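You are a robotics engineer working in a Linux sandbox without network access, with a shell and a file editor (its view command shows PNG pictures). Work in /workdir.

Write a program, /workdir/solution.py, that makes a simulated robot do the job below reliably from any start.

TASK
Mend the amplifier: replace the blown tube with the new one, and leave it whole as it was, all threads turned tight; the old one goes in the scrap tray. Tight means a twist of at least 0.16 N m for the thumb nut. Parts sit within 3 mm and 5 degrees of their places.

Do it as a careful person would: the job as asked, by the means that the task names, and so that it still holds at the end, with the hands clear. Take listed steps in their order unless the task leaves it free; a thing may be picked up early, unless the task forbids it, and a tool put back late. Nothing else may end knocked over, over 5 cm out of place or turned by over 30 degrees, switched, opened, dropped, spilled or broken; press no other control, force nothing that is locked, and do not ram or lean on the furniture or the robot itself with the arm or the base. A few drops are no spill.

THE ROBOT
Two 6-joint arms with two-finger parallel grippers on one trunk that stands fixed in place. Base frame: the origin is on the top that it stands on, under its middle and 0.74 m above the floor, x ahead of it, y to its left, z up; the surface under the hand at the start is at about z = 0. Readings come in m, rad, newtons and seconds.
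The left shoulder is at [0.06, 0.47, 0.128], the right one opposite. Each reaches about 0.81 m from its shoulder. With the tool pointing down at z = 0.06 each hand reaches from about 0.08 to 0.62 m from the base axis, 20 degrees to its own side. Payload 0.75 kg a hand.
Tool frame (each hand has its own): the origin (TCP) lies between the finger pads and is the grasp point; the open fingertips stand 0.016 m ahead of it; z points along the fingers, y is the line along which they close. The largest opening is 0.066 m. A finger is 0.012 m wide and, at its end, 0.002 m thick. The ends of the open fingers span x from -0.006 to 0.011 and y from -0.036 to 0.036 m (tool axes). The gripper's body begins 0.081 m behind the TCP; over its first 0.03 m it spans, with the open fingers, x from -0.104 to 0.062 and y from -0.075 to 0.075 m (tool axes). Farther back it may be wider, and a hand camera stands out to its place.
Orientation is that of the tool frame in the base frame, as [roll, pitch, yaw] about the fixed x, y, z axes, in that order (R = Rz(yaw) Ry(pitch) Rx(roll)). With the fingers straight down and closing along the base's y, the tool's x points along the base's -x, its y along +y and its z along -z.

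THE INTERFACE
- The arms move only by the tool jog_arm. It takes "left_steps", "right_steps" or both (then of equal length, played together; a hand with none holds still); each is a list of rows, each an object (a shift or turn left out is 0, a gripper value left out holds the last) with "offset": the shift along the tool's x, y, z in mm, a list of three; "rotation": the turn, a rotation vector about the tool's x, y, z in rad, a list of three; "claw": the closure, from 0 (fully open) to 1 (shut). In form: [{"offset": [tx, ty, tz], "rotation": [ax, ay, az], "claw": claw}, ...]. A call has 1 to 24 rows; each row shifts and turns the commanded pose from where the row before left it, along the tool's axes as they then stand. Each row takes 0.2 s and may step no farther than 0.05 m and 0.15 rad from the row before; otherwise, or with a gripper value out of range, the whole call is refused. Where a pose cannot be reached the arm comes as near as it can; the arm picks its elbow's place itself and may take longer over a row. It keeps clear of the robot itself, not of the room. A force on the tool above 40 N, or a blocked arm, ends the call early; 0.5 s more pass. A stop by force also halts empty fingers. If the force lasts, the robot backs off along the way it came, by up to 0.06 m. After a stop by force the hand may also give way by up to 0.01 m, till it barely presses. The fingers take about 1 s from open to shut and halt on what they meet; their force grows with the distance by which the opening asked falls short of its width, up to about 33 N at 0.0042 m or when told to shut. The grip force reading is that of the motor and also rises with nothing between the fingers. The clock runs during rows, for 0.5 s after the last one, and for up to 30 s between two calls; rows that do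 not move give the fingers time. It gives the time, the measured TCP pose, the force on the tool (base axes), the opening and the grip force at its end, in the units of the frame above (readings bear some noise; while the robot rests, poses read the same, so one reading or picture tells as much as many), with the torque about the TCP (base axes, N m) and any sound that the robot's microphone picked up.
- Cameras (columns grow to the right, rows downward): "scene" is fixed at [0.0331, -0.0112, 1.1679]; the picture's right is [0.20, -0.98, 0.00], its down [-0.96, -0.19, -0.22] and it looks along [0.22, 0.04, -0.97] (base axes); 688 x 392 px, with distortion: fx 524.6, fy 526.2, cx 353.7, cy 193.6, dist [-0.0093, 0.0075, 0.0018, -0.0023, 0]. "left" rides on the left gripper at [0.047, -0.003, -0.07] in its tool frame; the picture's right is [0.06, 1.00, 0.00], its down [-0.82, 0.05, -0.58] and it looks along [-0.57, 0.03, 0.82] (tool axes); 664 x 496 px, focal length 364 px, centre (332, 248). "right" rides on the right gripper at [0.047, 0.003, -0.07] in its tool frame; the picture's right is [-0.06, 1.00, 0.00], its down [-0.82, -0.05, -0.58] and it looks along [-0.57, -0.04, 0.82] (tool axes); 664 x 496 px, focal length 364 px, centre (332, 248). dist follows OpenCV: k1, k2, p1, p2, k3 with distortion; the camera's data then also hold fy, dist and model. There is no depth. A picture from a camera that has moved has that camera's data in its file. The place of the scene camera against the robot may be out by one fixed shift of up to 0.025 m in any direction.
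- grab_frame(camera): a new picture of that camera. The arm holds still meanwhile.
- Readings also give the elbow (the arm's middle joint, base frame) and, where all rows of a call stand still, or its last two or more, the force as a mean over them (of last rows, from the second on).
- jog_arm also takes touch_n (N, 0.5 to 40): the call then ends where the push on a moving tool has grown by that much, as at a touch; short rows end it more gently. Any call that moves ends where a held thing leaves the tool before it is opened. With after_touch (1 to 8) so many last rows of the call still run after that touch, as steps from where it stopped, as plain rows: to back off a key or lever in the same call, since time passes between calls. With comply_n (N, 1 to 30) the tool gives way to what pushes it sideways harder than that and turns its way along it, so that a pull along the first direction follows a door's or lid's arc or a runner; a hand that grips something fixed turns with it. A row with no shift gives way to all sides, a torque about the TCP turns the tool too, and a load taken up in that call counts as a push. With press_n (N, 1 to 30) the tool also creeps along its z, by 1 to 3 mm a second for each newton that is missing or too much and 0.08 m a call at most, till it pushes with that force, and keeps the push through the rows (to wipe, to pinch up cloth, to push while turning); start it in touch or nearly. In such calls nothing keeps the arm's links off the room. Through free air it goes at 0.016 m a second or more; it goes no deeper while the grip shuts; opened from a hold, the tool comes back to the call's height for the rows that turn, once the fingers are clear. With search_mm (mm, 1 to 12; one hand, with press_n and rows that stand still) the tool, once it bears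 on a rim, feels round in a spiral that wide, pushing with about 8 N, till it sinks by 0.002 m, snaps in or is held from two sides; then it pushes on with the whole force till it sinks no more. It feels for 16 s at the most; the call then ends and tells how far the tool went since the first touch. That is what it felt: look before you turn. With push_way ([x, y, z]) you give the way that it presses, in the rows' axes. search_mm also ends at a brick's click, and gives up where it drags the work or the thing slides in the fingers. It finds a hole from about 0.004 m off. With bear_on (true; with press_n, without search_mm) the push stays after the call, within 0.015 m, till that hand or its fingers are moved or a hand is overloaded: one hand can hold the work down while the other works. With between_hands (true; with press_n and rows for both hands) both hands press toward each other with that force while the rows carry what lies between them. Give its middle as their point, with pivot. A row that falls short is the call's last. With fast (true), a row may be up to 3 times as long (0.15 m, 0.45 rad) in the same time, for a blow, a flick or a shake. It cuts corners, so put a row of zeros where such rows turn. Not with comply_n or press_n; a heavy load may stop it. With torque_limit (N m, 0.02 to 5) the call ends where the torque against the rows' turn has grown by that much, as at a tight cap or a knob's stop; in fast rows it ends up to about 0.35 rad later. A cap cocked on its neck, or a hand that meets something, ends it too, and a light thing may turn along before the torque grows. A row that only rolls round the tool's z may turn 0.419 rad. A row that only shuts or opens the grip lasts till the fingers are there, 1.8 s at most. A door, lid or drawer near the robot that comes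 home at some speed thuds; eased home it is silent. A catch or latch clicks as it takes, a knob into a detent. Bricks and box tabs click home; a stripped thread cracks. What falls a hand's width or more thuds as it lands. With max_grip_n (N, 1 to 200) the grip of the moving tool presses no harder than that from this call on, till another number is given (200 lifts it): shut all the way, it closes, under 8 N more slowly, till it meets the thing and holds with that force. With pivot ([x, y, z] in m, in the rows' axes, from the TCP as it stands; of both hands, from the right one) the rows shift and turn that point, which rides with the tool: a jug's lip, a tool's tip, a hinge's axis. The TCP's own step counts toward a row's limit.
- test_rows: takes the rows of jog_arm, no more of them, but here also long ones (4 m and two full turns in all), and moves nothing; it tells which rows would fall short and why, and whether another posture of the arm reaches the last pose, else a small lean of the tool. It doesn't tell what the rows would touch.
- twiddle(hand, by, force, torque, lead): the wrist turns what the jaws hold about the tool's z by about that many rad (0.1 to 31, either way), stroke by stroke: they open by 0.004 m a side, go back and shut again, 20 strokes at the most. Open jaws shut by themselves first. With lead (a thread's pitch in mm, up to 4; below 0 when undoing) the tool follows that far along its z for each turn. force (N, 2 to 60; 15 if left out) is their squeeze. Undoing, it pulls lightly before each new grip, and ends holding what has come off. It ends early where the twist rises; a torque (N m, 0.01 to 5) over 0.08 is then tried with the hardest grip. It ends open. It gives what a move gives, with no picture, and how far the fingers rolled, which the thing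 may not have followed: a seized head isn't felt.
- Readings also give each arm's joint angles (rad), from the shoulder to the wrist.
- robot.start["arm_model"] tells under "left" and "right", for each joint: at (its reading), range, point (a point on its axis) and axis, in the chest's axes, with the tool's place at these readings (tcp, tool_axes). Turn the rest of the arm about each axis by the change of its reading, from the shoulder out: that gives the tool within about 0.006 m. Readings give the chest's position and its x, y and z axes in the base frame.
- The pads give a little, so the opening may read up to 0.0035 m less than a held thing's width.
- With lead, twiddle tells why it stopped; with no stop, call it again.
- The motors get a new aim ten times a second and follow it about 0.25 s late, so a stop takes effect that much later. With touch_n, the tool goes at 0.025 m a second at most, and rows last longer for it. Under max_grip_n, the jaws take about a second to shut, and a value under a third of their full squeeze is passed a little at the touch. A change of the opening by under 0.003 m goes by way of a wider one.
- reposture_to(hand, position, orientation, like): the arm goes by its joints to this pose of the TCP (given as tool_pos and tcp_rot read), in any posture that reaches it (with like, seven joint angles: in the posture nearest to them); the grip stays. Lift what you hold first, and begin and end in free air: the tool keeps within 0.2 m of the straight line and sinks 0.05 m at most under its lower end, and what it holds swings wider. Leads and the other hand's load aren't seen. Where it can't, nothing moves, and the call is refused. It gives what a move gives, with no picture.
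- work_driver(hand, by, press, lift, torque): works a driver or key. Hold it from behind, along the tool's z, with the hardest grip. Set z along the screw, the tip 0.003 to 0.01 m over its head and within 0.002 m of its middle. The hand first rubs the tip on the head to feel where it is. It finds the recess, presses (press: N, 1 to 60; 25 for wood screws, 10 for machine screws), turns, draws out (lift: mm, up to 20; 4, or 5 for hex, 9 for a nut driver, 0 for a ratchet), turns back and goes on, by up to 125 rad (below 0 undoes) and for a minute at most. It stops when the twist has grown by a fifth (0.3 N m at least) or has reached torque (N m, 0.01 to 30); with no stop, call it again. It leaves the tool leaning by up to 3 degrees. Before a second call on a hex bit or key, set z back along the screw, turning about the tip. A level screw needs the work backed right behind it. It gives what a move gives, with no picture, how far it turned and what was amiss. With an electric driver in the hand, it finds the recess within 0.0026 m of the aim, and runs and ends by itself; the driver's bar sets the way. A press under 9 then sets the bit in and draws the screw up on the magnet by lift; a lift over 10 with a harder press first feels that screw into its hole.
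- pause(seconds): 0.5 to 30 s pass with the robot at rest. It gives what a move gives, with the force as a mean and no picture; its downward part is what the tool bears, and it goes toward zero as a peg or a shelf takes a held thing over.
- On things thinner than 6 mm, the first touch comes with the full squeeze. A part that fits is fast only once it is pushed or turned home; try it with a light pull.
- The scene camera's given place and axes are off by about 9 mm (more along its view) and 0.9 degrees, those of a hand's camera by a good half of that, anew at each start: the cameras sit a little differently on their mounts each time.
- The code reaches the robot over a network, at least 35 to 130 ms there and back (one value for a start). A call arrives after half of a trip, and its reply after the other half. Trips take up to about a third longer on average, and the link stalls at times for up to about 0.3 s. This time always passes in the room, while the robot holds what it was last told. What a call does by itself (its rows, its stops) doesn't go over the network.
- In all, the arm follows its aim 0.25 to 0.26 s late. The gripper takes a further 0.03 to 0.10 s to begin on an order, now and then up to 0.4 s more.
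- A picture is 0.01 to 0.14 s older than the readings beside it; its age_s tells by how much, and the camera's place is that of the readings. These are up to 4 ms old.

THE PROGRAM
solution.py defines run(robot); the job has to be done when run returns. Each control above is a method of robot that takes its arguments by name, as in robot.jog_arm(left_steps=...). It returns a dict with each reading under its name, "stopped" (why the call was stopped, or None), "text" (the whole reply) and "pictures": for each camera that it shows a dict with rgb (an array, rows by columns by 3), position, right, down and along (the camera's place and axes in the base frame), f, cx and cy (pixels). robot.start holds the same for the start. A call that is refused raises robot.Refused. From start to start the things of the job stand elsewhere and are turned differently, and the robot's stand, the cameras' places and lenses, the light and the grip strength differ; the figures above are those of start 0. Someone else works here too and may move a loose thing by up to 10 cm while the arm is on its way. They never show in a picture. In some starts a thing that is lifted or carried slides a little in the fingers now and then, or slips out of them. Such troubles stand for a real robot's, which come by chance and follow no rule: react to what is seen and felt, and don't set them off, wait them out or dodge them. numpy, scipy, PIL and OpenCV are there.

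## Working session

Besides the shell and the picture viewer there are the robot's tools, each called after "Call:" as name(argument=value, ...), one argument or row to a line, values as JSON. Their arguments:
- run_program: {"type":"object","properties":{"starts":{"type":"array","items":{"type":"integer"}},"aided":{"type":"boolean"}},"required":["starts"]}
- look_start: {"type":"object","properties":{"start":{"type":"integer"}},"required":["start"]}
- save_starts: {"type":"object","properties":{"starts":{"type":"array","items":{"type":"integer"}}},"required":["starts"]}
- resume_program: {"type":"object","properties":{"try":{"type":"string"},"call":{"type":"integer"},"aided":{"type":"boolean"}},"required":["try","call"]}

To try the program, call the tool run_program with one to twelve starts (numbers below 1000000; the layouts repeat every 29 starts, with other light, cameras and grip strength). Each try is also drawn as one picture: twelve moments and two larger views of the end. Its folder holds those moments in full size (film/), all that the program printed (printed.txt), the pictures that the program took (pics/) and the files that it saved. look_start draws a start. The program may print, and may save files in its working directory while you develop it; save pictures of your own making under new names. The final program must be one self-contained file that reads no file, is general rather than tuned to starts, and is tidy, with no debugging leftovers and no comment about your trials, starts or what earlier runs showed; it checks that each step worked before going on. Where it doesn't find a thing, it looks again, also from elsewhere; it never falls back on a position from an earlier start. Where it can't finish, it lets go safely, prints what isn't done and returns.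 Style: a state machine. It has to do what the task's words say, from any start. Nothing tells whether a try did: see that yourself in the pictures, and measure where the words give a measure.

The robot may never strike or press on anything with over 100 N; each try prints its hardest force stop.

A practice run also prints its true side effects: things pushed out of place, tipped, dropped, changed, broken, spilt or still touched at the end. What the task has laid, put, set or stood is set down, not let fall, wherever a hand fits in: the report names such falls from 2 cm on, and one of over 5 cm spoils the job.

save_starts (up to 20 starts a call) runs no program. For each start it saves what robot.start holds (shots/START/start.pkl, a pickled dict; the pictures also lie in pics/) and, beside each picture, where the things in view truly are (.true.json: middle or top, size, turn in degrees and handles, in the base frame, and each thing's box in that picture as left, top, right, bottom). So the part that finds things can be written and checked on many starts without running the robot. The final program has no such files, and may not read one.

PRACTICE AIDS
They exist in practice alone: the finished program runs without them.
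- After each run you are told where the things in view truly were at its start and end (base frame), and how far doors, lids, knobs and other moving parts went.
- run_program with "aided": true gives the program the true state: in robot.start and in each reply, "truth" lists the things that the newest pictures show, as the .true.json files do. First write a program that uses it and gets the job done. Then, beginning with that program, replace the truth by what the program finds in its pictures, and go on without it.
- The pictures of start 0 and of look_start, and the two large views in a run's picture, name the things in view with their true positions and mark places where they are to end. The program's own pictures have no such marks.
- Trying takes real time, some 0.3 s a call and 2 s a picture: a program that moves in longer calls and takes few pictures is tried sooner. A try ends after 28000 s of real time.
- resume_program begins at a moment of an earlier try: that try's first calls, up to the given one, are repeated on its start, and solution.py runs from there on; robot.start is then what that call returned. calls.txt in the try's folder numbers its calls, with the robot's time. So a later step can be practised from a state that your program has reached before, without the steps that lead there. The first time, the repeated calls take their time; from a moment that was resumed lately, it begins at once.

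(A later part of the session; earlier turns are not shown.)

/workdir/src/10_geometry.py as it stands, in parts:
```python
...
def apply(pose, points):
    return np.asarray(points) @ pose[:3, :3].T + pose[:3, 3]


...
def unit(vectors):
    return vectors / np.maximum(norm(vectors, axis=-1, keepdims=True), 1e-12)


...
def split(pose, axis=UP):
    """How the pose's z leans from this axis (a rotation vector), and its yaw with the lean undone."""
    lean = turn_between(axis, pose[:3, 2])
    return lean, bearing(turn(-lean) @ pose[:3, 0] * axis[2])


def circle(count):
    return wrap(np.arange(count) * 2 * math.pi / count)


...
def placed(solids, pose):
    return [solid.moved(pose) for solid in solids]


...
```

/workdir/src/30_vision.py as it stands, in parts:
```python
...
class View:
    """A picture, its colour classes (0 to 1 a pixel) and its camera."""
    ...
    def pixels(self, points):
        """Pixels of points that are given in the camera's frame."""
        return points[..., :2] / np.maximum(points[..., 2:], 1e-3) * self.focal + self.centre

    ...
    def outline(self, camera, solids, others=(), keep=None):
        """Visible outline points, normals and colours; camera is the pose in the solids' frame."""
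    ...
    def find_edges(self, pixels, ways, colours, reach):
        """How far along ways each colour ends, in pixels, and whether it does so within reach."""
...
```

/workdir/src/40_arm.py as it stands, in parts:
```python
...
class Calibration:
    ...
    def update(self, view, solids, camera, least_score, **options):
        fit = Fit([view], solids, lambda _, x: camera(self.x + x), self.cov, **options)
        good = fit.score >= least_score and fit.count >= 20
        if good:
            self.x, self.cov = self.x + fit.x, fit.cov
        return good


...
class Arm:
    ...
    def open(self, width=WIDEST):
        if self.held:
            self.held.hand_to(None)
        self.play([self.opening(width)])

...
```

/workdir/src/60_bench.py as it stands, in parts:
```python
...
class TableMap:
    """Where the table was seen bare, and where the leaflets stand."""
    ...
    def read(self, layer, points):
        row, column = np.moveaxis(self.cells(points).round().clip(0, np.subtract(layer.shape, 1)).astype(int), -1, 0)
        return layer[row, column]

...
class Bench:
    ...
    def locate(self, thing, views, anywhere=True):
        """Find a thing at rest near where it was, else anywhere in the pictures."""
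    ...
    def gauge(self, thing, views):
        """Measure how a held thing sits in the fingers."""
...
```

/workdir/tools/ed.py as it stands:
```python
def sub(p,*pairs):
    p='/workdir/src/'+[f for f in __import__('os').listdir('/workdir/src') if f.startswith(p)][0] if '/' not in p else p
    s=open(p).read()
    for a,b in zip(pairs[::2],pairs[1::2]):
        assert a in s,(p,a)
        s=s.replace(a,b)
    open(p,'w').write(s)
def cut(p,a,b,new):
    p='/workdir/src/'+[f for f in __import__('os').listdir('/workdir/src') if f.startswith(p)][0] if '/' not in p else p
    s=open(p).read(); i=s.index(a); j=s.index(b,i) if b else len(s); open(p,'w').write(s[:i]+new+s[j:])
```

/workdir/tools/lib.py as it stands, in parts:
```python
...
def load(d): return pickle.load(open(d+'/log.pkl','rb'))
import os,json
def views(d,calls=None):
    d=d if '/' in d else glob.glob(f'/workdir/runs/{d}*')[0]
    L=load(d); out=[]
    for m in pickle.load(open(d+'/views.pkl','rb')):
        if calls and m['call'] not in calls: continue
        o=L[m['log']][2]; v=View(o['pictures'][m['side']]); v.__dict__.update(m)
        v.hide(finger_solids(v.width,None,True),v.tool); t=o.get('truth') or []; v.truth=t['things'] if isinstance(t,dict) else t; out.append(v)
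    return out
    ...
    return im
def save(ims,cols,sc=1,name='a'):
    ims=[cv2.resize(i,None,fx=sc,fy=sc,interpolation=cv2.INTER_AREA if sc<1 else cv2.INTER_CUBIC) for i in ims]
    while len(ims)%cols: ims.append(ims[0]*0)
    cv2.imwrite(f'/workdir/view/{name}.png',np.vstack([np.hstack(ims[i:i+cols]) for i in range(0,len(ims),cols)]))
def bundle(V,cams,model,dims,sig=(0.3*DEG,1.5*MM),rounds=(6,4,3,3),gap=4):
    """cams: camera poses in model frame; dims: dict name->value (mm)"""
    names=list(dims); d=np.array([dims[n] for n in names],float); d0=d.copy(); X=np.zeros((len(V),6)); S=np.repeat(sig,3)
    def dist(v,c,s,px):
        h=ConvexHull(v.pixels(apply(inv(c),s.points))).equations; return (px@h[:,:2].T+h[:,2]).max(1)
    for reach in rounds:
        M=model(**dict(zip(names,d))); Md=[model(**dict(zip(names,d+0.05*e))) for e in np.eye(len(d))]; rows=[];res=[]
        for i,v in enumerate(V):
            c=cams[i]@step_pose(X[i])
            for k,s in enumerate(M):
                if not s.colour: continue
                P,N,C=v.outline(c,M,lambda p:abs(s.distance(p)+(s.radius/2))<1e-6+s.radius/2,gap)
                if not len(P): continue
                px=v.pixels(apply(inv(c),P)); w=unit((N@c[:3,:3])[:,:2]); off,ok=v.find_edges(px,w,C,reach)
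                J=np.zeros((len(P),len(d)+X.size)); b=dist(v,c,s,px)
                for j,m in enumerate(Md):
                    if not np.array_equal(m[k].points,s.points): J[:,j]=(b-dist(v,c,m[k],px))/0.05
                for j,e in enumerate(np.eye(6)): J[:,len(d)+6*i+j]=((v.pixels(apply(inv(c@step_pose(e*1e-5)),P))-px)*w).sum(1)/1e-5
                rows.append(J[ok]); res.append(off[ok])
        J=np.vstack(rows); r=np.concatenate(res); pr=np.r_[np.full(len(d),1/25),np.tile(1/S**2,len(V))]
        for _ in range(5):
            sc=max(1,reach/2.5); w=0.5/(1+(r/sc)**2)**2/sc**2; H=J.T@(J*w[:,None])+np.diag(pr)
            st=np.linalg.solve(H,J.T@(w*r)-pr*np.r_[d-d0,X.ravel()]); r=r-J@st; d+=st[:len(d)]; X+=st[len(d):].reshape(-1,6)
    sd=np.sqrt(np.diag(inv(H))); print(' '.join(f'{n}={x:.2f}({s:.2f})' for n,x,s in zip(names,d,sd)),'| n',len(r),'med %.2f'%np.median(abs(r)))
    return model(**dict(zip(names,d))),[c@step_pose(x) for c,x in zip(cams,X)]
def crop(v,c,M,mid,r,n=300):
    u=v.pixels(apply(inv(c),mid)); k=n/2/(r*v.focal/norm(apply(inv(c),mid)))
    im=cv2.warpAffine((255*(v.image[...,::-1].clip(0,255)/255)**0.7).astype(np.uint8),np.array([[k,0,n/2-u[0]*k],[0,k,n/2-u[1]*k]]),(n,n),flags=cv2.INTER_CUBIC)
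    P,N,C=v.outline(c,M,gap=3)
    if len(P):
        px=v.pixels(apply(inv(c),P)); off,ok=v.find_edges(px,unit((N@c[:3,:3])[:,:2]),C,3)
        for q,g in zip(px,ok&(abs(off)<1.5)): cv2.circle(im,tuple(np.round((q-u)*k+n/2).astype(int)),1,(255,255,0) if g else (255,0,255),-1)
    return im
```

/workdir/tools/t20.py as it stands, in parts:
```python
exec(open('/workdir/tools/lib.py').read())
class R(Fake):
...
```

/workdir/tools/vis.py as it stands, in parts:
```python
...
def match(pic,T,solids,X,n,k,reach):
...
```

View /workdir/runs/020_start0/film.png

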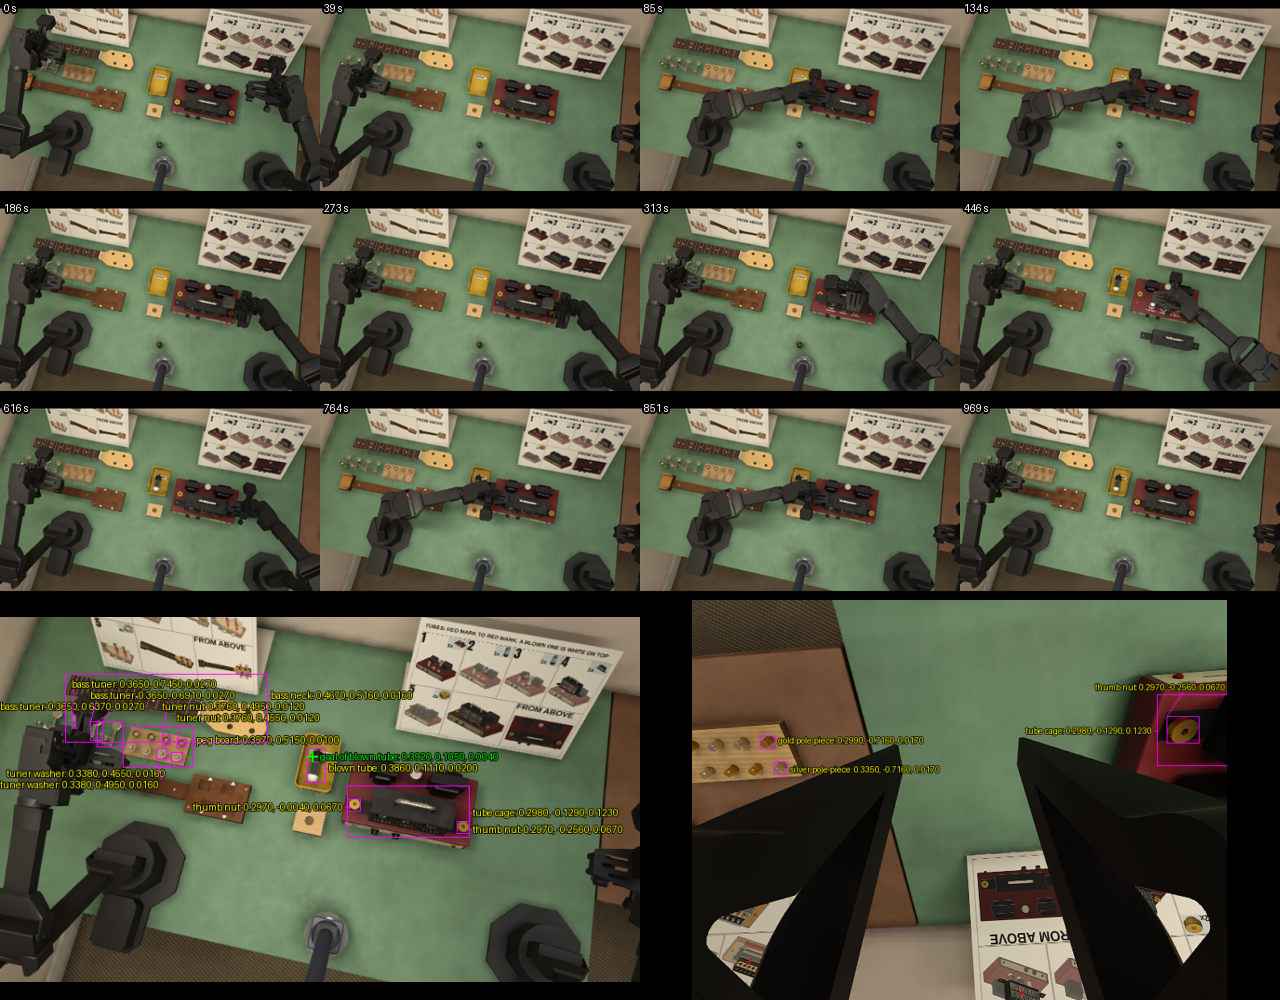

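```bash
cd /workdir; cat > tools/seg <<'EOF'
#!/bin/bash
# seg RUNglob FROM TO : dev log between call numbers
/workdir/tools/show $(ls -d /workdir/runs/$1) | awk -v a=$2 -v b=$3 '{ if (match($0,/#[0-9]+/)) n=substr($0,RSTART+1,RLENGTH-1)+0; if (n>=a && n<=b) print }' | sed 's/ thumb nut/ nut/' | cut -c1-${W:-200}
EOF
cat > tools/states <<'EOF'
#!/usr/bin/env python3
import sys,glob,re
for d in sorted(glob.glob('/workdir/runs/'+sys.argv[1]),key=lambda d:int(d.split('start')[-1])):
    o=[];T=open(d+'/dev.txt').read()
    for l in T.split('\n'):
        if l.startswith('==='):
            p=l.split(); s=p[2].replace('_nut','')+'.'+p[3][0]
            if o and o[-1].split('+')[0].endswith(':'+s): o[-1]+='+'
            else: o.append(p[1][1:]+':'+s)
        if l.startswith('!!!'): o.append('!!('+l[12:][-45:]+')')
        if 'FAIL' in l: o.append('FAIL'+l.split()[0])
    al=[float(x) for x in re.findall(r'look/align ([\d.]+)',T)]
    print(d.split('start')[-1],'|',*o,'| align<.7:',[a for a in al if a<.7])
EOF
chmod +x tools/seg tools/states; tools/states '020*'; tools/seg 020_start0 160 174; tools/seg 020_start0 199 202;  tools/seg 020_start0 313 328; tools/seg 020_start0 369 397;  tools/seg 020_start0 421 433
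```

```text
0 | 0:survey.N 21:undo.l+ 44:lift.l 54:set_aside.l 69:undo.r+ 93:lift.r 104:set_aside.r 116:pick.c 128:set_aside.c 143:pick.b 152:scrap.b 175:find.n 180:pick.n 192:plug_in.n+ 217:pick.c 227:fit_cage.c 269:pick.r 281:start.r 296:wind.r++ 320:tighten.r 329:pick.l 342:start.l 361:wind.l++ !!(l; the commanded pose is now the measured one) 383:recover.l 387:wind.l++++ 425:tighten.l 433:finish.l | align<.7: [0.67, 0.48, 0.69, 0.0, 0.0, 0.0, 0.47, 0.59, 0.59, 0.6, 0.58, 0.67, 0.69, 0.6]
1 | 0:survey.N 21:undo.l+ 44:lift.l 54:set_aside.l 67:undo.r+ 91:lift.r 100:set_aside.r 112:pick.c 125:set_aside.c 142:pick.b 153:scrap.b 174:find.n 178:pick.n 192:plug_in.n+ 220:pick.c 229:fit_cage.c 256:pick.r 269:start.r 285:wind.r++ 311:tighten.r 320:pick.l 333:start.l 351:wind.l++++ FAIL#388 !!(the left thumb nut is not on its stud) 388:recover.l 392:find.l 398:wind.l+ FAIL#412 !!(the left thumb nut is not on its stud) 412:recover.l 416:find.l 422:wind.l 436:tighten.l 444:finish.l | align<.7: [0.69, 0.65, 0.65, 0.67, 0.4, 0.4, 0.3, 0.0, 0.0, 0.67, 0.63, 0.69, 0.68, 0.52, 0.62, 0.67, 0.65, 0.65, 0.66, 0.63, 0.69]
2 | 0:survey.N 21:undo.l+ 44:lift.l 54:set_aside.l 66:undo.r+ 91:lift.r 102:set_aside.r 115:pick.c 127:set_aside.c 144:pick.b 154:scrap.b 172:find.n 177:pick.n 186:set_aside.n 198:pick.n 209:plug_in.n 222:pick.c 231:fit_cage.c 260:pick.r 273:start.r 288:wind.r++ !!(l; the commanded pose is now the measured one) 312:recover.r 316:wind.r !!(l; the commanded pose is now the measured one) 323:recover.r 327:wind.r !!(l; the commanded pose is now the measured one) 334:recover.r 338:wind.r 346:tighten.r 374:pick.l 387:start.l 403:wind.l++ !!(l; the commanded pose is now the measured one) 429:recover.l 433:wind.l+++++ 481:tighten.l 489:finish.l | align<.7: [0.69, 0.66, 0.66, 0.59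, 0.69, 0.49, 0.55, 0.68, 0.0, 0.0, 0.0, 0.0, 0.0, 0.2, 0.0, 0.45, 0.53, 0.63, 0.68, 0.66, 0.65, 0.63, 0.69, 0.64, 0.63, 0.66, 0.68, 0.68]
#160   f73 look/align 1.00 n11 chi0.4
#160   gauge blown tube: ok f74 0.72/0.19 n53 of1 [133.5 231.4 72.6][-0.4 -61.7] yaw -2.8 d0.8mm 0.9deg TRUE-est[0.0 0.4 1.6] yaw -1 tilt 61
#161 t363 r 7 | [379.6 110.1 56.1][0.4 -58.8] hd -0.2 F[-0 -1 -0] Tz-0.06 w27.6
#162 t364 r 3 | [380.4 108.2 51.4][0.2 -58.7] hd -0.3 F[2 8 -2] Tz-0.08 w27.6
#163 t366 r 4 | [380.4 106.5 54.2][0.4 -59.0] hd -0.2 F[0 0 -2] Tz0.05 w27.6
#164 t368 r 5 | [380.6 108.5 59.4][0.8 -59.1] hd -0.6 F[0 0 -1] Tz-0.04 w27.6
#165 t369 r 5 | [380.3 106.0 50.9][0.5 -59.1] hd -0.4 F[0 6 -1] Tz-0.08 w27.6
#166 t371 r 4 | [380.7 106.2 52.6][0.5 -59.3] hd -0.5 F[-1 -4 -0] Tz0.05 w27.6
#167 t372 r 4 | [381.0 107.9 54.2][0.8 -59.3] hd -0.6 F[-0 -3 -0] Tz0.03 w27.6
#168 t374 r 5 | [380.6 107.2 48.6][0.6 -59.2] hd -0.6 F[-2 -5 -1] Tz0.07 w27.6
#169 t375 r 4 | [380.8 107.7 47.3][0.9 -59.3] hd -0.6 F[1 6 -0] Tz-0.05 w27.6
#170 t377 r 4 | [380.8 107.5 47.6][0.7 -59.3] hd -0.6 F[-1 -7 1] Tz0.11 w27.6
#171 t378 r 1 | [379.6 108.2 47.8][1.0 -59.3] hd -0.7 F[2 9 -2] Tz0.04 w27.6
#172 t379 r 1 | [379.7 108.2 48.0][1.0 -59.3] hd -0.7 F[2 8 -1] Tz0.06 w35.5
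#173 t381 r 9 | [378.7 107.9 140.6][3.3 -61.6] hd -3.2 F[1 6 -0] Tz-0.10 w35.5
#174 t386 r 18 | [209.0 -473.4 274.7][0.6 -1.3] hd -0.9 F[-1 -1 -2] Tz0.00 w35.5
#199   f87 look/align 0.82 n156 chi1.2
#199   gauge new tube: ok f88 0.63/0.41 n43 of1 [-0.3 0.7 75.4][0.5 -0.1] yaw 0.0 d0.5mm 0.3deg TRUE-est[0.4 0.7 -3.2] yaw 0 tilt 1
#200 t446 r 8 press_n=12 search_mm=3  | [301.7 -129.0 137.9][2.6 -2.1] hd 0.0 F[-2 -5 8] Tz-0.02 w27.6 went: [-0.0012, -0.001, -0.0001]
#201   f89 look/align 0.85 n153 chi0.9
#201   gauge new tube: ok f90 0.62/0.42 n43 of1 [0.5 2.1 72.6][1.5 -1.2] yaw -0.5 d0.2mm 0.1deg TRUE-est[1.4 0.1 -3.3] yaw 0 tilt 2
#202 t449 r 10 | [298.1 -124.3 156.6][1.8 -1.1] hd 0.2 F[1 1 -1] Tz-0.02 w27.6
=== #202 plug_in new tube
#313 t636 r 5 | [303.3 -256.6 85.1][14.9 -0.2] hd 89.4 F[-1 -1 -1] Tz-0.03 w33.8
=== #313 wind_nut right nut
#314   f145 look/align 0.80 n95 chi0.9
#314   locate right nut: ok f146 0.78/0.61 n58 of1 [-0.0 -126.1 61.1][-0.1 0.1] yaw 90.2 d2.6mm 0.4deg TRUE-est[0.0 0.1 -0.6] yaw -66 tilt 0
#315 t638 r 3 | [304.5 -256.0 82.7][14.9 -0.2] hd 89.9 F[-1 -1 -1] Tz0.00 w33.8
#316 t639 r 3 | [303.9 -257.4 84.1][15.3 -0.2] hd 89.9 F[2 1 -1] Tz0.05 w33.8
#317 t640 r 3 | [302.7 -257.4 82.9][14.9 0.1] hd 89.7 F[0 0 0] Tz0.02 w33.8
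#318 t645 r 15 g=10 | [303.3 -257.6 82.4][14.9 -0.2] hd 0.1 F[2 -0 1] Tz0.02 w23.9
#319 t651 r 19 g=10 | [301.0 -258.0 82.1][14.6 0.4] hd 1.0 F[-1 -1 3] Tz0.18 w25.3
#320 t653 r 5 | [302.1 -257.1 82.3][14.9 0.0] hd 89.3 F[-1 -1 -1] Tz0.00 w34.4
=== #320 tighten_nut right nut
#321   f147 look/align 0.83 n98 chi1.3
#321   locate right nut: ok f148 0.86/0.59 n64 of1 [0.0 -126.1 60.3][-0.1 0.2] yaw 90.4 d0.8mm 0.2deg TRUE-est[-0.1 0.1 -0.9] yaw -3 tilt 0
#322 t655 r 3 | [302.9 -256.3 82.4][15.0 -0.2] hd 89.7 F[0 -0 -1] Tz-0.03 w34.4
#323 t656 r 3 | [302.7 -256.7 82.3][15.0 -0.1] hd 89.7 F[1 1 -0] Tz0.00 w34.4
#324 t658 r 5 g=200 | [302.5 -256.7 82.3][15.0 -0.0] hd 106.8 F[4 3 -2] Tz0.21 w22.6
#325 t660 r 4 | [302.8 -257.3 82.2][14.8 -0.1] hd 105.5 F[2 0 0] Tz0.21 w22.4
#326 t662 r 4 | [303.3 -257.1 82.6][14.7 -0.2] hd 103.7 F[2 2 1] Tz0.34 w22.4
#327 t662 r 1 | [303.5 -257.2 82.9][15.1 -0.0] hd 102.2 F[1 1 -2] Tz0.00 w33.4
#328 t664 r 6 | [304.3 -259.8 114.0][14.9 -0.5] hd 102.0 F[-0 0 -1] Tz-0.02 w33.4
#369 t744 l 5 | [302.5 -0.0 87.6][-15.2 -0.1] hd -90.6 F[-0 -1 -1] Tz0.00 w33.8
=== #369 wind_nut left nut
#370   f163 look/align 0.80 n89 chi0.8
#370   locate left nut: ok f164 0.69/0.42 n50 of1 [-0.0 125.8 63.2][0.3 0.3] yaw -121.3 d2.3mm 0.5deg TRUE-est[-0.0 0.2 0.3] yaw 68 tilt 0
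#371 t746 l 3 | [302.7 -0.8 87.9][-15.3 -0.2] hd -89.9 F[1 -1 -0] Tz-0.01 w33.8
#372 t748 l 3 | [303.1 -0.4 85.8][-15.2 -0.0] hd -90.1 F[0 -0 1] Tz-0.03 w33.8
#373 t752 l 15 g=10 | [303.6 0.2 84.7][-15.3 0.0] hd -179.7 F[-1 -2 3] Tz0.03 w23.9
#374 t758 l 19 g=10 | [302.8 0.2 84.6][-15.1 0.0] hd -179.6 F[0 0 1] Tz0.02 w23.9
#375 t764 l 19 g=10 | [302.4 0.1 83.6][-15.1 0.2] hd -179.7 F[0 -0 -1] Tz0.03 w23.9
#376 t770 l 19 g=10 | [302.4 0.1 83.6][-15.1 0.2] hd -179.6 F[-1 -0 0] Tz0.05 w23.9
#377 t776 l 19 g=10 | [302.3 0.3 83.3][-15.0 0.2] hd -179.6 F[-2 2 0] Tz0.03 w23.9
#378 t778 l 5 | [302.7 2.1 83.7][-14.6 0.4] hd -90.3 F[-1 2 -0] Tz-0.03 w33.8
=== #378 wind_nut left nut
#379   f165 look/align 0.76 n93 chi0.7
#379   locate left nut: ok f166 0.74/0.41 n53 of1 [-0.2 125.4 60.2][0.2 0.2] yaw -121.4 d3.0mm 0.2deg TRUE-est[0.2 0.6 0.3] yaw 249 tilt 0
#380 t780 l 3 | [303.6 0.5 81.1][-14.9 0.2] hd -90.2 F[-0 1 -0] Tz0.02 w33.8
#381 t784 l 15 g=10 | [304.9 -0.4 81.2][-15.3 -0.1] hd -179.3 F[2 -4 -0] Tz0.06 w23.9
#382 t792 l 19 g=10 | [317.6 3.4 82.4][-15.6 -1.2] hd -178.2 F[7 -6 1] Tz0.10 w13.5
#383 t801 l 19 g=10 | [316.1 9.3 80.2][-14.4 -0.4] hd -149.5 F[-0 0 -1] Tz0.05 w7.4 stopped in row 19 (left hand): the held thing left the tool
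!!! TROUBLE the left hand was stopped: stopped in row 19 (left hand): the held thing left the tool
=== #383 recover left nut
#384 t802 l 1 | [315.6 9.6 80.0][-14.2 -0.5] hd -149.3 F[-0 -0 0] Tz0.03 w19.8
#385 t805 l 9 | [314.9 10.0 115.0][-13.7 -0.4] hd -149.2 F[1 -2 -1] Tz0.00 w19.8
#386 t806 r 1 | [217.1 -474.7 279.2][0.7 -0.4] hd -0.6 F[-1 -0 0] Tz-0.02 w39.5
#387   f167 overview/align 0.80 n98 chi0.3
=== #387 wind_nut left nut
#388 t809 l 10 | [300.6 -0.6 114.1][-15.0 0.2] hd -90.1 F[2 -3 2] Tz-0.01 w19.8
#389 t810 l 1 | [300.8 -0.9 114.2][-15.1 0.1] hd -90.1 F[1 -2 2] Tz0.01 w33.8
#390   f168 look/align 0.73 n76 chi0.7
#390   locate left nut: ok f169 0.90/0.54 n63 of1 [0.1 125.4 59.5][-0.0 0.0] yaw -121.1 d0.7mm 0.4deg TRUE-est[-0.1 0.6 -0.1] yaw -39 tilt 0
#391 t812 l 6 | [303.8 -0.8 82.1][-15.3 -0.1] hd -89.9 F[-1 1 1] Tz0.02 w33.8
#392 t817 l 15 g=10 | [302.6 0.3 81.3][-15.0 0.2] hd -179.7 F[-0 -0 1] Tz0.05 w25.5
#393 t823 l 19 g=10 | [306.7 0.8 82.0][-15.2 -0.4] hd -178.9 F[2 -5 0] Tz0.07 w25.3
#394 t830 l 19 g=10 | [307.8 0.5 82.2][-15.4 -0.5] hd -179.3 F[3 -3 -0] Tz-0.01 w24.3
#395 t837 l 19 g=10 | [302.1 0.5 81.1][-14.8 0.1] hd -179.6 F[-2 2 1] Tz0.02 w25.5
#396 t843 l 19 g=10 | [302.0 0.0 81.2][-15.0 0.1] hd -179.5 F[-1 1 3] Tz0.01 w25.6
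#397 t845 l 5 | [302.0 0.0 81.2][-15.0 0.1] hd -90.4 F[0 -1 0] Tz0.00 w33.6
=== #397 wind_nut left nut
#421 t946 l 5 | [304.5 0.3 82.2][-14.9 0.0] hd -90.0 F[-0 -0 0] Tz-0.01 w33.8
=== #421 wind_nut left nut
#422   f176 look/align 0.78 n96 chi1.4
#422   locate left nut: ok f177 0.61/0.41 n44 of1 [-0.2 125.3 59.5][0.1 0.0] yaw -121.7 d0.1mm 0.4deg TRUE-est[0.2 0.7 0.0] yaw -48 tilt 0
#423 t947 l 3 | [304.0 -0.6 82.2][-15.0 -0.0] hd -90.0 F[0 -2 -1] Tz-0.01 w33.8
#424 t952 l 15 g=10 | [313.1 0.3 81.9][-15.9 -1.0] hd -178.2 F[8 -11 -7] Tz0.18 w19.4
#425 t955 l 5 | [303.5 0.3 82.0][-14.9 0.0] hd -90.6 F[0 0 -1] Tz0.03 w33.6
=== #425 tighten_nut left nut
#426   f178 look/align 0.75 n92 chi1.3
#426   locate left nut: ok f179 0.61/0.41 n44 of1 [-0.2 125.3 59.4][0.1 0.0] yaw -121.9 d0.1mm 0.2deg TRUE-est[0.1 0.8 0.0] yaw -48 tilt 0
#427 t957 l 3 | [303.4 -0.2 80.8][-15.0 -0.0] hd -90.0 F[-2 2 -1] Tz0.02 w33.6
#428 t959 l 5 g=200 | [302.8 -0.7 81.3][-14.9 -0.1] hd -72.7 F[0 -0 -0] Tz0.40 w22.6
#429 t960 l 4 | [303.1 -0.4 81.4][-15.0 0.1] hd -73.9 F[-2 3 -0] Tz0.41 w22.8
#430 t962 l 4 | [302.8 -0.6 81.4][-15.0 0.2] hd -75.5 F[-2 2 -1] Tz0.40 w22.8
#431 t963 l 1 | [302.9 -0.1 81.3][-14.9 0.2] hd -78.1 F[-1 2 0] Tz-0.01 w33.6
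#432 t965 l 7 | [302.4 0.3 109.5][-14.7 0.3] hd -78.3 F[0 -2 -1] Tz-0.02 w33.6
#433   f180 look/align 0.76 n90 chi1.0
#433   locate left nut: ok f181 0.90/0.61 n63 of1 [0.0 125.3 59.5][0.0 0.0] yaw -121.5 d0.2mm 0.4deg TRUE-est[-0.0 0.7 -0.1] yaw -50 tilt 0
=== #433 finish left nut
```

```bash
cd /workdir; grep -h "heard\|search_mm" runs/020*/dev.txt | sed 's/push_way=[^]]*]//' | cut -c1-330; tools/seg 020_start2 346 374 | cut -c1-110; tools/seg 020_start1 385 388; python3 - <<'EOF'
import pickle,numpy as np
from scipy.spatial.transform import Rotation as R
for s,rng in ((0,(324,328)),(0,(428,432)),(1,(314,319)),(1,(439,443)),(2,(366,373)),(2,(484,488))):
    L=pickle.load(open(f'/workdir/runs/020_start{s}/log.pkl','rb'))
    o=[]
    for n,kw,r in L[rng[0]:rng[1]]:
        if n!='jog_arm': continue
        sd='left' if 'left_steps' in kw else 'right'; z=R.from_euler('xyz',r[sd+'_tcp_rot']).as_matrix()[:,2]; T=np.array(r[sd+'_ft_torque'])
        o.append('%.2f/%.2f g%.0f'%(T[2],-T@z,r[sd+'_gripper_force']))
    print(s,o)
    A=[]
    for n,kw,r in L[1:280]:
        if n!='jog_arm': continue
        sd='left' if 'left_steps' in kw else 'right'; z=R.from_euler('xyz',r[sd+'_tcp_rot']).as_matrix()[:,2]; T=np.array(r[sd+'_ft_torque']); A.append((T[2],-T@z))
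    print(np.std(A,0).round(3),np.abs(A).max(0).round(2))
EOF
```

```text
#149 t343 r jog 2 max_grip_n=200 | [305.3 -128.1 126.3][0.2 0.2] hd 1.3 F[1 -0 0] Tz0.00 w27.6 heard: pop
#200 t446 r jog 8 press_n=12 search_mm=3  | [301.7 -129.0 137.9][2.6 -2.1] hd 0.0 F[-2 -5 8] Tz-0.02 w27.6 the right tool went since the first touch: [-0.0012, -0.001, -0.0001]
#213 t468 r jog 8 press_n=12 search_mm=4  | [301.7 -128.5 126.8][0.7 -1.9] hd -0.1 F[-0 0 4] Tz0.02 w27.6 the right tool went since the first touch: [-0.0021, -0.0021, -0.0111] heard: snap stopped in row 8 (right hand): it sank and bears again, or is held from two sides; the commanded pose is now the measured one
#151 t332 r jog 8 | [247.1 -83.3 144.3][-0.1 0.4] hd -0.0 F[0 2 -2] Tz0.01 w27.5 heard: pop
#201 t430 r jog 8 press_n=12 search_mm=3  | [253.1 -88.7 136.4][2.2 -0.8] hd 0.3 F[1 -0 10] Tz0.05 w27.5 the right tool went since the first touch: [0.0037, -0.0074, 0.0]
#216 t458 r jog 8 press_n=12 search_mm=4  | [247.0 -83.4 124.8][1.0 -1.2] hd -0.1 F[0 3 6] Tz-0.03 w27.5 the right tool went since the first touch: [-0.0017, -0.0028, -0.0115] heard: snap stopped in row 8 (right hand): it sank and bears again, or is held from two sides; the commanded pose is now the measured one
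#152 t344 r jog 8 | [249.3 -78.8 139.9][-0.0 0.4] hd 0.2 F[1 2 -1] Tz-0.03 w27.5 heard: pop
#218 t460 r jog 8 press_n=12 search_mm=3  | [247.2 -79.2 126.8][-0.8 -0.5] hd -0.2 F[-0 -0 1] Tz0.03 w27.5 the right tool went since the first touch: [-0.0019, -0.0024, -0.011] heard: snap stopped in row 8 (right hand): it sank and bears again, or is held from two sides; the commanded pose is now the measured one
#346 t695 r 5 | [246.5 -208.5 80.7][15.1 0.1] hd 89.4 F[-2 -2 1] Tz0.06 w33.9
=== #346 tighten_nut right nut
#347   f145 look/align 0.95 n106 chi1.4
#347   locate right nut: ok f146 0.73/0.46 n51 of1 [0.1 -125.9 59.7][0.0 0.2] yaw 90.1 d0.4mm 0.7deg TRUE-est[
#348 t697 r 3 | [247.2 -206.0 82.3][15.1 -0.4] hd 89.7 F[0 1 1] Tz0.02 w33.9
#349 t698 r 3 | [246.8 -208.8 80.9][15.0 0.1] hd 89.6 F[2 1 0] Tz0.02 w33.9
#350 t699 r 3 | [246.6 -209.0 82.2][14.9 -0.2] hd 89.6 F[-0 -1 -0] Tz0.00 w33.9
#351 t701 r 5 g=200 | [245.8 -208.2 82.2][14.9 -0.2] hd 106.7 F[-1 -2 1] Tz0.27 w24.2
#352 t703 r 4 | [245.8 -208.2 82.2][14.9 -0.2] hd 105.3 F[0 -0 0] Tz0.24 w24.2
#353 t704 r 4 | [245.8 -208.1 82.3][15.0 -0.1] hd 103.5 F[2 1 -0] Tz0.27 w24.2
#354 t706 r 4 | [245.8 -208.1 82.3][15.0 -0.1] hd 101.9 F[-1 -0 0] Tz0.25 w24.2
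#355 t707 r 4 | [245.6 -207.9 82.3][15.0 -0.1] hd 99.8 F[1 0 -1] Tz0.22 w24.0
#356 t709 r 4 | [245.6 -207.9 82.3][15.0 -0.1] hd 97.7 F[2 1 -0] Tz0.24 w24.0
#357 t710 r 4 | [245.5 -208.1 82.2][14.9 -0.2] hd 95.4 F[2 1 0] Tz0.14 w23.8
#358 t712 r 4 | [245.9 -208.4 82.3][15.0 -0.1] hd 94.1 F[-0 -0 -0] Tz0.08 w23.8
#359 t713 r 4 | [246.1 -208.6 82.2][14.9 -0.1] hd 91.2 F[-2 -1 -0] Tz-0.03 w23.3
#360 t714 r 4 | [245.9 -209.0 82.1][14.8 -0.1] hd 89.8 F[-2 -1 1] Tz-0.05 w23.1
#361 t716 r 4 | [245.9 -209.0 82.1][14.8 -0.1] hd 88.3 F[-1 -2 1] Tz-0.02 w22.9
#362 t717 r 4 | [245.6 -209.2 82.1][14.7 0.0] hd 86.3 F[-1 -2 -0] Tz-0.14 w22.7
#363 t719 r 4 | [245.8 -209.5 82.0][14.7 -0.0] hd 84.7 F[-1 -2 -0] Tz0.02 w22.4
#364 t720 r 4 | [245.8 -209.5 82.0][14.7 -0.0] hd 83.8 F[0 -1 1] Tz0.12 w22.2
#365 t722 r 4 | [245.7 -209.2 82.5][14.9 -0.1] hd 81.8 F[-0 0 0] Tz-0.03 w22.2
#366 t723 r 4 | [246.1 -208.6 82.2][14.9 -0.1] hd 80.6 F[-1 -1 1] Tz0.09 w22.2
#367 t724 r 4 | [245.7 -208.4 82.2][14.9 -0.1] hd 79.5 F[-1 -1 0] Tz0.11 w22.2
#368 t726 r 4 | [246.1 -208.6 82.2][14.9 -0.1] hd 77.9 F[-1 1 -1] Tz0.20 w22.2
#369 t727 r 4 | [246.2 -208.7 82.2][14.9 -0.2] hd 76.5 F[0 -1 0] Tz0.19 w22.2
#370 t729 r 4 | [246.1 -208.7 82.7][14.8 -0.3] hd 75.0 F[1 -0 1] Tz0.27 w22.2
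#371 t730 r 4 | [245.7 -208.9 82.4][14.7 -0.3] hd 73.8 F[-0 -1 3] Tz0.36 w22.4
#372 t731 r 1 | [245.7 -208.7 82.4][14.8 -0.3] hd 70.9 F[0 0 0] Tz0.04 w33.4
#373 t733 r 6 | [243.8 -209.5 110.5][14.6 -0.1] hd 71.0 F[-1 -1 -1] Tz0.01 w33.4
#374   f147 look/align 0.66 n93 chi0.7
#374   locate right nut: ok f148 0.86/0.70 n60 of1 [0.1 -126.0 59.8][-0.0 0.1] yaw 90.1 d0.1mm 0.1deg TRUE-est
=== #374 pick left nut
#385 t809 l 19 g=10 | [245.7 45.8 81.1][-14.9 0.1] hd 179.9 F[-0 0 1] Tz0.04 w25.4
#386 t815 l 19 g=10 | [245.7 46.3 81.2][-14.7 0.1] hd -179.9 F[-0 1 1] Tz0.01 w25.4
#387 t816 l 5 | [246.5 45.9 81.3][-14.8 -0.1] hd -90.8 F[0 -0 -0] Tz-0.01 w33.4
=== #387 wind_nut left nut
#388   f155 look/align 0.69 n84 chi0.4
#388   locate left nut: FAIL f156 0.40/0.39 n28 of1 
!!! TROUBLE the left nut is not on its stud
=== #388 recover left nut
0 ['0.21/0.20 g33', '0.21/0.20 g34', '0.34/0.34 g33', '0.00/-0.00 g0']
[0.03  0.024] [0.11 0.07]
0 ['0.40/0.28 g33', '0.41/0.37 g33', '0.40/0.38 g33', '-0.01/-0.02 g0']
[0.03  0.024] [0.11 0.07]
1 ['0.20/0.15 g33', '0.24/0.24 g32', '0.27/0.27 g33', '0.30/0.29 g33', '0.04/0.06 g0']
[0.032 0.024] [0.13 0.08]
1 ['0.22/0.22 g33', '0.38/0.34 g33', '0.37/0.37 g33', '0.00/0.00 g0']
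[0.032 0.024] [0.13 0.08]
2 ['0.09/0.17 g33', '0.11/0.19 g33', '0.20/0.26 g33', '0.19/0.25 g33', '0.27/0.34 g33', '0.36/0.40 g33', '0.04/0.04 g0']
[0.031 0.029] [0.12 0.11]
2 ['0.25/0.18 g33', '0.27/0.26 g33', '0.34/0.30 g33', '0.03/0.05 g0']
[0.031 0.029] [0.12 0.11]
```

```bash
cd /workdir; export W=150; tools/seg 020_start0 195 198;  tools/seg 020_start0 211 216; tools/seg 020_start1 199 202; tools/seg 020_start1 214 217; tools/seg 020_start2 216 219; tools/seg 020_start0 253 265;  tools/seg 020_start0 284 295; cat tools/pics.py | head -30; python3 tools/pics.py 020_start1 3 0.7 0 f156 f86 f80
```

```text
#195 t424 r 6 | [303.2 -128.0 146.6][2.3 -1.3] hd 0.6 F[-2 -4 -1] Tz0.03 w27.6
#196 t425 r 3 | [303.1 -128.4 142.2][1.6 -1.2] hd 0.5 F[-1 -2 -1] Tz-0.02 w27.6
#197 t426 r 3 | [301.0 -127.6 139.3][1.5 -0.6] hd 1.0 F[1 2 1] Tz-0.02 w27.6
#198 t428 r 3 | [303.7 -128.0 140.8][1.9 -1.2] hd 0.4 F[2 2 0] Tz-0.01 w27.6
#211 t459 r 3 | [302.2 -128.7 140.4][1.2 -1.1] hd 0.9 F[-1 -2 -1] Tz0.00 w27.6
#212   f97 look/align 0.82 n154 chi0.2
#212   gauge new tube: ok f98 0.65/0.44 n44 of1 [-0.7 -0.2 75.0][0.1 0.1] yaw 0.5 d0.0mm 0.3deg TRUE-est[0.6 0.2 -3.7] yaw 0 tilt 0
#213 t468 r 8 press_n=12 search_mm=4  | [301.7 -128.5 126.8][0.7 -1.9] hd -0.1 F[-0 0 4] Tz0.02 w27.6 went: [-0.0021, -0.0021, -0.0111] heard: snap st
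#214   f99 look/align 0.83 n130 chi0.3
#214   gauge new tube: ok f100 0.62/0.41 n42 of1 [-0.4 -0.5 61.3][-0.6 -0.4] yaw -0.4 d0.4mm 0.3deg TRUE-est[0.8 0.1 -3.0] yaw 0 tilt 0
#215 t470 r 1 | [302.5 -127.9 126.9][0.9 -2.1] hd -0.1 F[1 2 0] Tz-0.03 w45.4
#216 t472 r 7 | [300.8 -129.0 169.7][1.0 -2.2] hd 0.0 F[-0 -0 -2] Tz0.03 w45.4
#199 t419 r 3 | [248.3 -83.5 140.2][1.0 0.2] hd 0.3 F[0 1 -1] Tz-0.01 w27.5
#200   f87 look/align 0.79 n149 chi1.4
#200   gauge new tube: ok f88 0.74/0.40 n48 of1 [0.6 -0.1 75.2][-0.0 0.5] yaw -0.4 d0.6mm 0.7deg TRUE-est[-0.0 0.1 -2.0] yaw 0 tilt 1
#201 t430 r 8 press_n=12 search_mm=3  | [253.1 -88.7 136.4][2.2 -0.8] hd 0.3 F[1 -0 10] Tz0.05 w27.5 went: [0.0037, -0.0074, 0.0]
#202   f89 look/align 0.72 n132 chi0.9
#202   gauge new tube: ok f90 0.57/0.39 n35 of1 [9.5 -4.7 71.2][0.9 -3.0] yaw -0.6 d3.6mm 2.7deg TRUE-est[-1.2 0.5 -1.9] yaw 0 tilt 2
#214 t444 r 3 | [247.5 -83.2 140.1][1.0 -0.3] hd 0.3 F[-1 -2 -1] Tz0.00 w27.5
#215   f95 look/align 0.81 n153 chi1.2
#215   gauge new tube: ok f96 0.73/0.41 n47 of1 [0.6 0.3 75.2][0.0 -0.2] yaw -0.3 d0.5mm 0.5deg TRUE-est[0.6 -0.3 -2.0] yaw 0 tilt 1
#216 t458 r 8 press_n=12 search_mm=4  | [247.0 -83.4 124.8][1.0 -1.2] hd -0.1 F[0 3 6] Tz-0.03 w27.5 went: [-0.0017, -0.0028, -0.0115] heard: snap sto
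#217   f97 look/align 0.77 n118 chi1.0
#217   gauge new tube: ok f98 0.65/0.43 n42 of1 [-0.5 -0.3 61.8][-0.1 -0.1] yaw -0.1 d2.1mm 1.1deg TRUE-est[0.5 0.2 -3.5] yaw 0 tilt 0
#216 t452 r 3 | [248.4 -79.6 140.5][-0.2 -0.2] hd 0.4 F[-1 -4 -2] Tz0.04 w27.5
#217   f98 look/align 0.81 n154 chi0.3
#217   gauge new tube: ok f99 0.63/0.46 n37 of1 [-0.4 -0.3 75.0][-0.2 0.3] yaw -0.2 d0.2mm 0.3deg TRUE-est[1.2 0.1 -2.8] yaw 0 tilt 0
#218 t460 r 8 press_n=12 search_mm=3  | [247.2 -79.2 126.8][-0.8 -0.5] hd -0.2 F[-0 -0 1] Tz0.03 w27.5 went: [-0.0019, -0.0024, -0.011] heard: snap st
#219   f100 look/align 0.79 n142 chi0.3
#219   gauge new tube: ok f101 0.67/0.45 n38 of1 [-0.6 -0.3 61.9][-0.4 -0.4] yaw -0.8 d0.7mm 0.5deg TRUE-est[1.0 0.0 -3.7] yaw 0 tilt 0
#253   f123 look/align 1.00 n52 chi0.4
#254   f124 look/align 0.58 n33 chi0.4
#254   gauge cage: ok f125 0.89/0.89 n86 of1 [-0.3 -0.0 73.7][-0.0 -0.1] yaw 0.2 d0.1mm 0.1deg TRUE-est[0.4 -0.0 -0.2] yaw 0 tilt 0
#255 t517 r 5 | [302.9 -127.4 196.3][0.2 0.4] hd 89.6 F[-1 -0 -3] Tz0.00 w6.3
#256 t519 r 4 | [303.6 -127.4 194.5][0.3 0.2] hd 89.6 F[0 -0 -2] Tz0.02 w6.3
#257 t520 r 4 | [302.8 -128.3 190.0][0.1 0.5] hd 89.7 F[-2 -2 -4] Tz0.02 w6.3
#258 t522 r 4 | [302.7 -128.4 187.9][0.1 0.5] hd 89.8 F[-1 0 -3] Tz-0.01 w6.3
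#259 t523 r 4 | [303.8 -128.6 186.7][0.1 0.2] hd 89.7 F[0 -0 -2] Tz0.01 w6.3
#260 t524 r 4 | [303.3 -127.9 185.3][0.3 0.3] hd 89.7 F[0 0 -1] Tz0.00 w6.3
#261 t526 r 4 | [303.5 -127.6 181.7][0.3 0.3] hd 89.7 F[1 0 -1] Tz-0.03 w6.3
#262 t527 r 4 | [303.6 -127.5 180.7][0.3 0.3] hd 89.7 F[0 1 0] Tz-0.01 w6.3
#263 t529 r 4 | [304.0 -126.9 180.8][0.6 0.1] hd 89.7 F[0 1 7] Tz0.04 w6.3
#264 t530 r 1 | [303.8 -127.2 181.1][0.5 0.2] hd 89.7 F[1 1 -4] Tz-0.03 w6.3
#265   f126 look/align 1.00 n57 chi0.4
#284 t556 r 4 | [302.4 -257.9 98.5][15.7 -0.7] hd 90.1 F[-2 -0 -1] Tz0.01 w22.0
#285   f137 look/align 0.87 n90 chi0.8
#285   gauge right nut: ok f138 0.74/0.42 n35 of1 [-0.5 -126.0 75.8][0.4 -0.1] yaw 90.1 d0.2mm 0.2deg TRUE-est[0.5 0.1 -0.3] yaw 22 tilt 1
#286 t558 r 4 | [303.1 -257.1 95.2][15.2 -0.3] hd 89.7 F[0 0 -1] Tz0.04 w22.0
#287 t560 r 3 | [303.2 -257.3 94.5][15.3 -0.6] hd 90.1 F[2 1 -0] Tz-0.02 w22.0
#288 t561 r 5 | [302.8 -256.4 92.0][15.3 -0.5] hd 90.0 F[-0 1 -1] Tz0.01 w22.0
#289 t563 r 4 | [303.2 -256.3 91.2][15.3 -0.6] hd 89.9 F[-1 -2 2] Tz0.03 w22.0
#290 t564 r 4 | [302.6 -256.9 88.8][15.4 -0.6] hd 89.9 F[-5 -5 6] Tz0.02 w22.0
#291 t566 r 4 | [302.8 -257.1 88.6][15.6 -0.7] hd 89.7 F[-6 -7 15] Tz0.04 w22.0
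#292 t567 r 1 | [302.5 -256.9 88.5][15.5 -0.7] hd 89.8 F[0 -2 0] Tz-0.04 w22.0
#293   f139 look/align 0.71 n75 chi0.3
#293   gauge right nut: ok f140 0.89/0.44 n42 of1 [-0.1 -125.9 66.0][-0.1 0.2] yaw 89.6 d0.4mm 0.4deg TRUE-est[0.1 -0.1 0.4] yaw 21 tilt 0
#294 t569 r 5 g=10 | [303.2 -257.8 88.3][15.4 -0.8] hd 0.2 F[2 -0 -3] Tz0.04 w23.9
#295 t570 r 1 | [302.5 -258.1 88.2][15.3 -0.6] hd -0.5 F[-0 0 -1] Tz-0.04 w33.8
# pics.py RUN cols scale [crop x0,y0,x1,y1|-] call|fitN ...
import sys,pickle,cv2,numpy as np
d=sys.argv[1]; cols=int(sys.argv[2]); sc=float(sys.argv[3]); crop=sys.argv[4]
L=None; ims=[]
for a in sys.argv[5:]:
    if a[0]=='f': im=cv2.imread(f'{d}/fit{int(a[1:]):03d}.jpg')[:,-664:] if a[-1]!='s' else None
    else:
        if L is None: L=pickle.load(open(d+'/log.pkl','rb')); V=pickle.load(open(d+'/views.pkl','rb')); off=V[0]['call']-V[0]['log']
        im=list(L[int(a)-off][2]['pictures'].values())[0]['rgb'][...,::-1]; im=(255*(im/255)**0.65).astype(np.uint8)
        if im.shape[0]!=496: im=cv2.copyMakeBorder(cv2.resize(im,(664,378)),0,118,0,0,cv2.BORDER_CONSTANT)
    if crop!='-': x0,y0,x1,y1=map(int,crop.split(',')); im=im[y0:y1,x0:x1]
    im=cv2.resize(im,None,fx=sc,fy=sc,interpolation=cv2.INTER_AREA if sc<1 else cv2.INTER_CUBIC); cv2.putText(im,a,(3,14),0,0.5,(0,255,255),1); ims.append(im)
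while len(ims)%cols: ims.append(ims[0]*0)
cv2.imwrite('/workdir/view/a.png',np.vstack([np.hstack(ims[i:i+cols]) for i in range(0,len(ims),cols)]))[ WARN:0@0.010] global loadsave.cpp:275 findDecoder imread_('020_start1/fit156.jpg'): can't open/read file: check file path/integrity
Traceback (most recent call last):
  File "/workdir/tools/pics.py", line 6, in <module>
    if a[0]=='f': im=cv2.imread(f'{d}/fit{int(a[1:]):03d}.jpg')[:,-664:] if a[-1]!='s' else None
                     ~~~~~~~~~~~~~~~~~~~~~~~~~~~~~~~~~~~~~~~~~~^^^^^^^^^
TypeError: 'NoneType' object is not subscriptable
```

```bash
cd /workdir; python3 - <<'EOF'
exec(open('/workdir/tools/ed.py').read())
cut('/workdir/tools/lib.py','def views(d','def save(','''import io,zlib
GRID=TableMap().grid
class Run:
    def __init__(s,g):
        s.d=glob.glob(f'/workdir/runs/{g}')[0] if '/' not in g else g; s.log=load(s.d); s.__dict__.update(pickle.load(open(s.d+'/dev.pkl','rb'))); s.name=s.d.split('/')[-1]
    def bench(s,blob):
        u=pickle.Unpickler(io.BytesIO(zlib.decompress(blob))); u.persistent_load=lambda n:s if n=='robot' else globals().get(n); return u.load()
    def picture(s,no):
        m=s.views[no]; p=dict(s.log[m['log']][2]['pictures'][m['side']]); p['rgb']=cv2.imdecode(p['rgb'],1); return p
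    def view(s,no):
        m=s.views[no]; v=View(s.picture(no)); v.pose,v.exact,v.no=m['pose'],m['exact'],no; v.hidden=np.frombuffer(zlib.decompress(m['hid']),np.uint8).reshape(v.hidden.shape).copy(); return v
    def grab_frame(s,camera): return dict(pictures={camera:s.picture(s.next)})
    def case(s,call,kinds=('locate','gauge'),k=0):
        c=[c for c in s.cases if c[0]==call and c[1] in kinds][k]; return s.open(c)
    def open(s,c):
        b=s.bench(c[5]); s.next=c[3][-1]; return b,next((t for t in b.things if t.name==c[2]),None),[s.view(n) for n in c[3]]
    def truth(s,no,b,th):
        """(centre in amp frame, entry)"""
        amp=None
        for n,kw,o in s.log[:s.views[no]['log']+1]:
            t=o.get('truth') or []; t=t['things'] if isinstance(t,dict) else t
            for x in t:
                if x['name']=='tube amplifier': amp=np.r_[np.subtract(x['centre'][:2],(.034,0)),0]
        n={'cage':'tube cage'}.get(th.name,th.name.replace('left ','').replace('right ',''))
        m=[(x['centre']-amp,x) for x in t if x['name']==n and amp is not None]
        return min(m,key=lambda e:norm(e[0]-apply(inv(b.amplifier),th.centre)) if th.local is not None else 0) if m else (None,None)
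def overlay(v,solids,pose,others=(),im=None):
    if im is None: im=np.ascontiguousarray((255*(v.image[...,::-1].clip(0,255)/255)**0.7).astype(np.uint8))
    camera=inv(pose)@v.pose; P,N,C=v.outline(camera,solids,placed(others,inv(pose)))
    if len(P):
        px=v.pixels(apply(inv(camera),P)); off,ok=v.find_edges(px,unit((N@camera[:3,:3])[:,:2]),C,3)
        for u,g in zip(px,ok&(abs(off)<1.5)): cv2.circle(im,tuple(np.round(u).astype(int)),1,(255,255,0) if g else (255,0,255),-1)
    return cv2.copyMakeBorder(im,0,496-im.shape[0],0,0,cv2.BORDER_CONSTANT)[:,:664]
''')
cut('/workdir/tools/lib.py','def bundle(','def crop(','')
sub('/workdir/tools/lib.py','v.outline(c,M,gap=3)','v.outline(c,M)')
EOF
cat > tools/pics.py <<'EOF'
# pics.py cols scale [crop x0,y0,x1,y1|-] RUNglob call|fN ... [RUNglob ...]
exec(open('/workdir/tools/lib.py').read())
cols=int(sys.argv[1]); sc=float(sys.argv[2]); cr=sys.argv[3]; ims=[]
for a in sys.argv[4:]:
    if 'start' in a: d=glob.glob('/workdir/runs/'+a)[0]; r=None; continue
    if a[0]=='f': im=cv2.imread(f'{d}/fit{int(a[1:]):03d}.jpg'); parts=[im[:,i:i+664] for i in range(0,im.shape[1],664)]
    else:
        r=r or Run(d); im=r.picture([i for i,m in enumerate(r.views) if m['call']==int(a)][0])['rgb'][...,::-1]; im=(255*(im/255)**0.7).astype(np.uint8)
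        parts=[im if im.shape[0]==496 else cv2.copyMakeBorder(cv2.resize(im,(664,378)),0,118,0,0,cv2.BORDER_CONSTANT)]
    for im in parts:
        if cr!='-': x0,y0,x1,y1=map(int,cr.split(',')); im=im[y0:y1,x0:x1]
        im=cv2.resize(im,None,fx=sc,fy=sc,interpolation=cv2.INTER_AREA if sc<1 else cv2.INTER_CUBIC); cv2.putText(im,d.split('start')[-1]+':'+a,(3,14),0,0.5,(0,255,255),1); ims.append(im)
save(ims,cols)
EOF
cat > tools/t21.py <<'EOF'
exec(open('/workdir/tools/lib.py').read())
ims=[]
for g,calls in (('020_start0',(199,214,217,184)),('020_start1',(200,217,388,178)),('020_start2',(217,219,222,186))):
    r=Run(g)
    for c in calls:
        b,th,V=r.case(c); (b.gauge(th,V) if th.holder else b.locate(th,V,False)); v=V[-1]
        ims.append(crop(v,inv(th.pose)@v.pose,th.solids,th.middle,.04 if 'tube' in th.name else .025,330))
save(ims,4)
print([k for k in r.log[218][2]])
EOF
python3 tools/t21.py
```

```text
['stopped', 'text', 'time_s', 'left_tool_pos', 'left_tcp_rot', 'left_force', 'left_mean force', 'left_ft_torque', 'left_width', 'left_gripper_force', 'left_joint angles', 'left_elbow', 'right_tool_pos', 'right_tcp_rot', 'right_force', 'right_mean force', 'right_ft_torque', 'right_width', 'right_gripper_force', 'right_joint angles', 'right_elbow', "right joints allow a turn about the tool's z of", 'the right tool went since the first touch', 'chest position', 'chest axes', 'heard', 'stopped in row 8 (right hand)', 'truth', 'pictures']
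```

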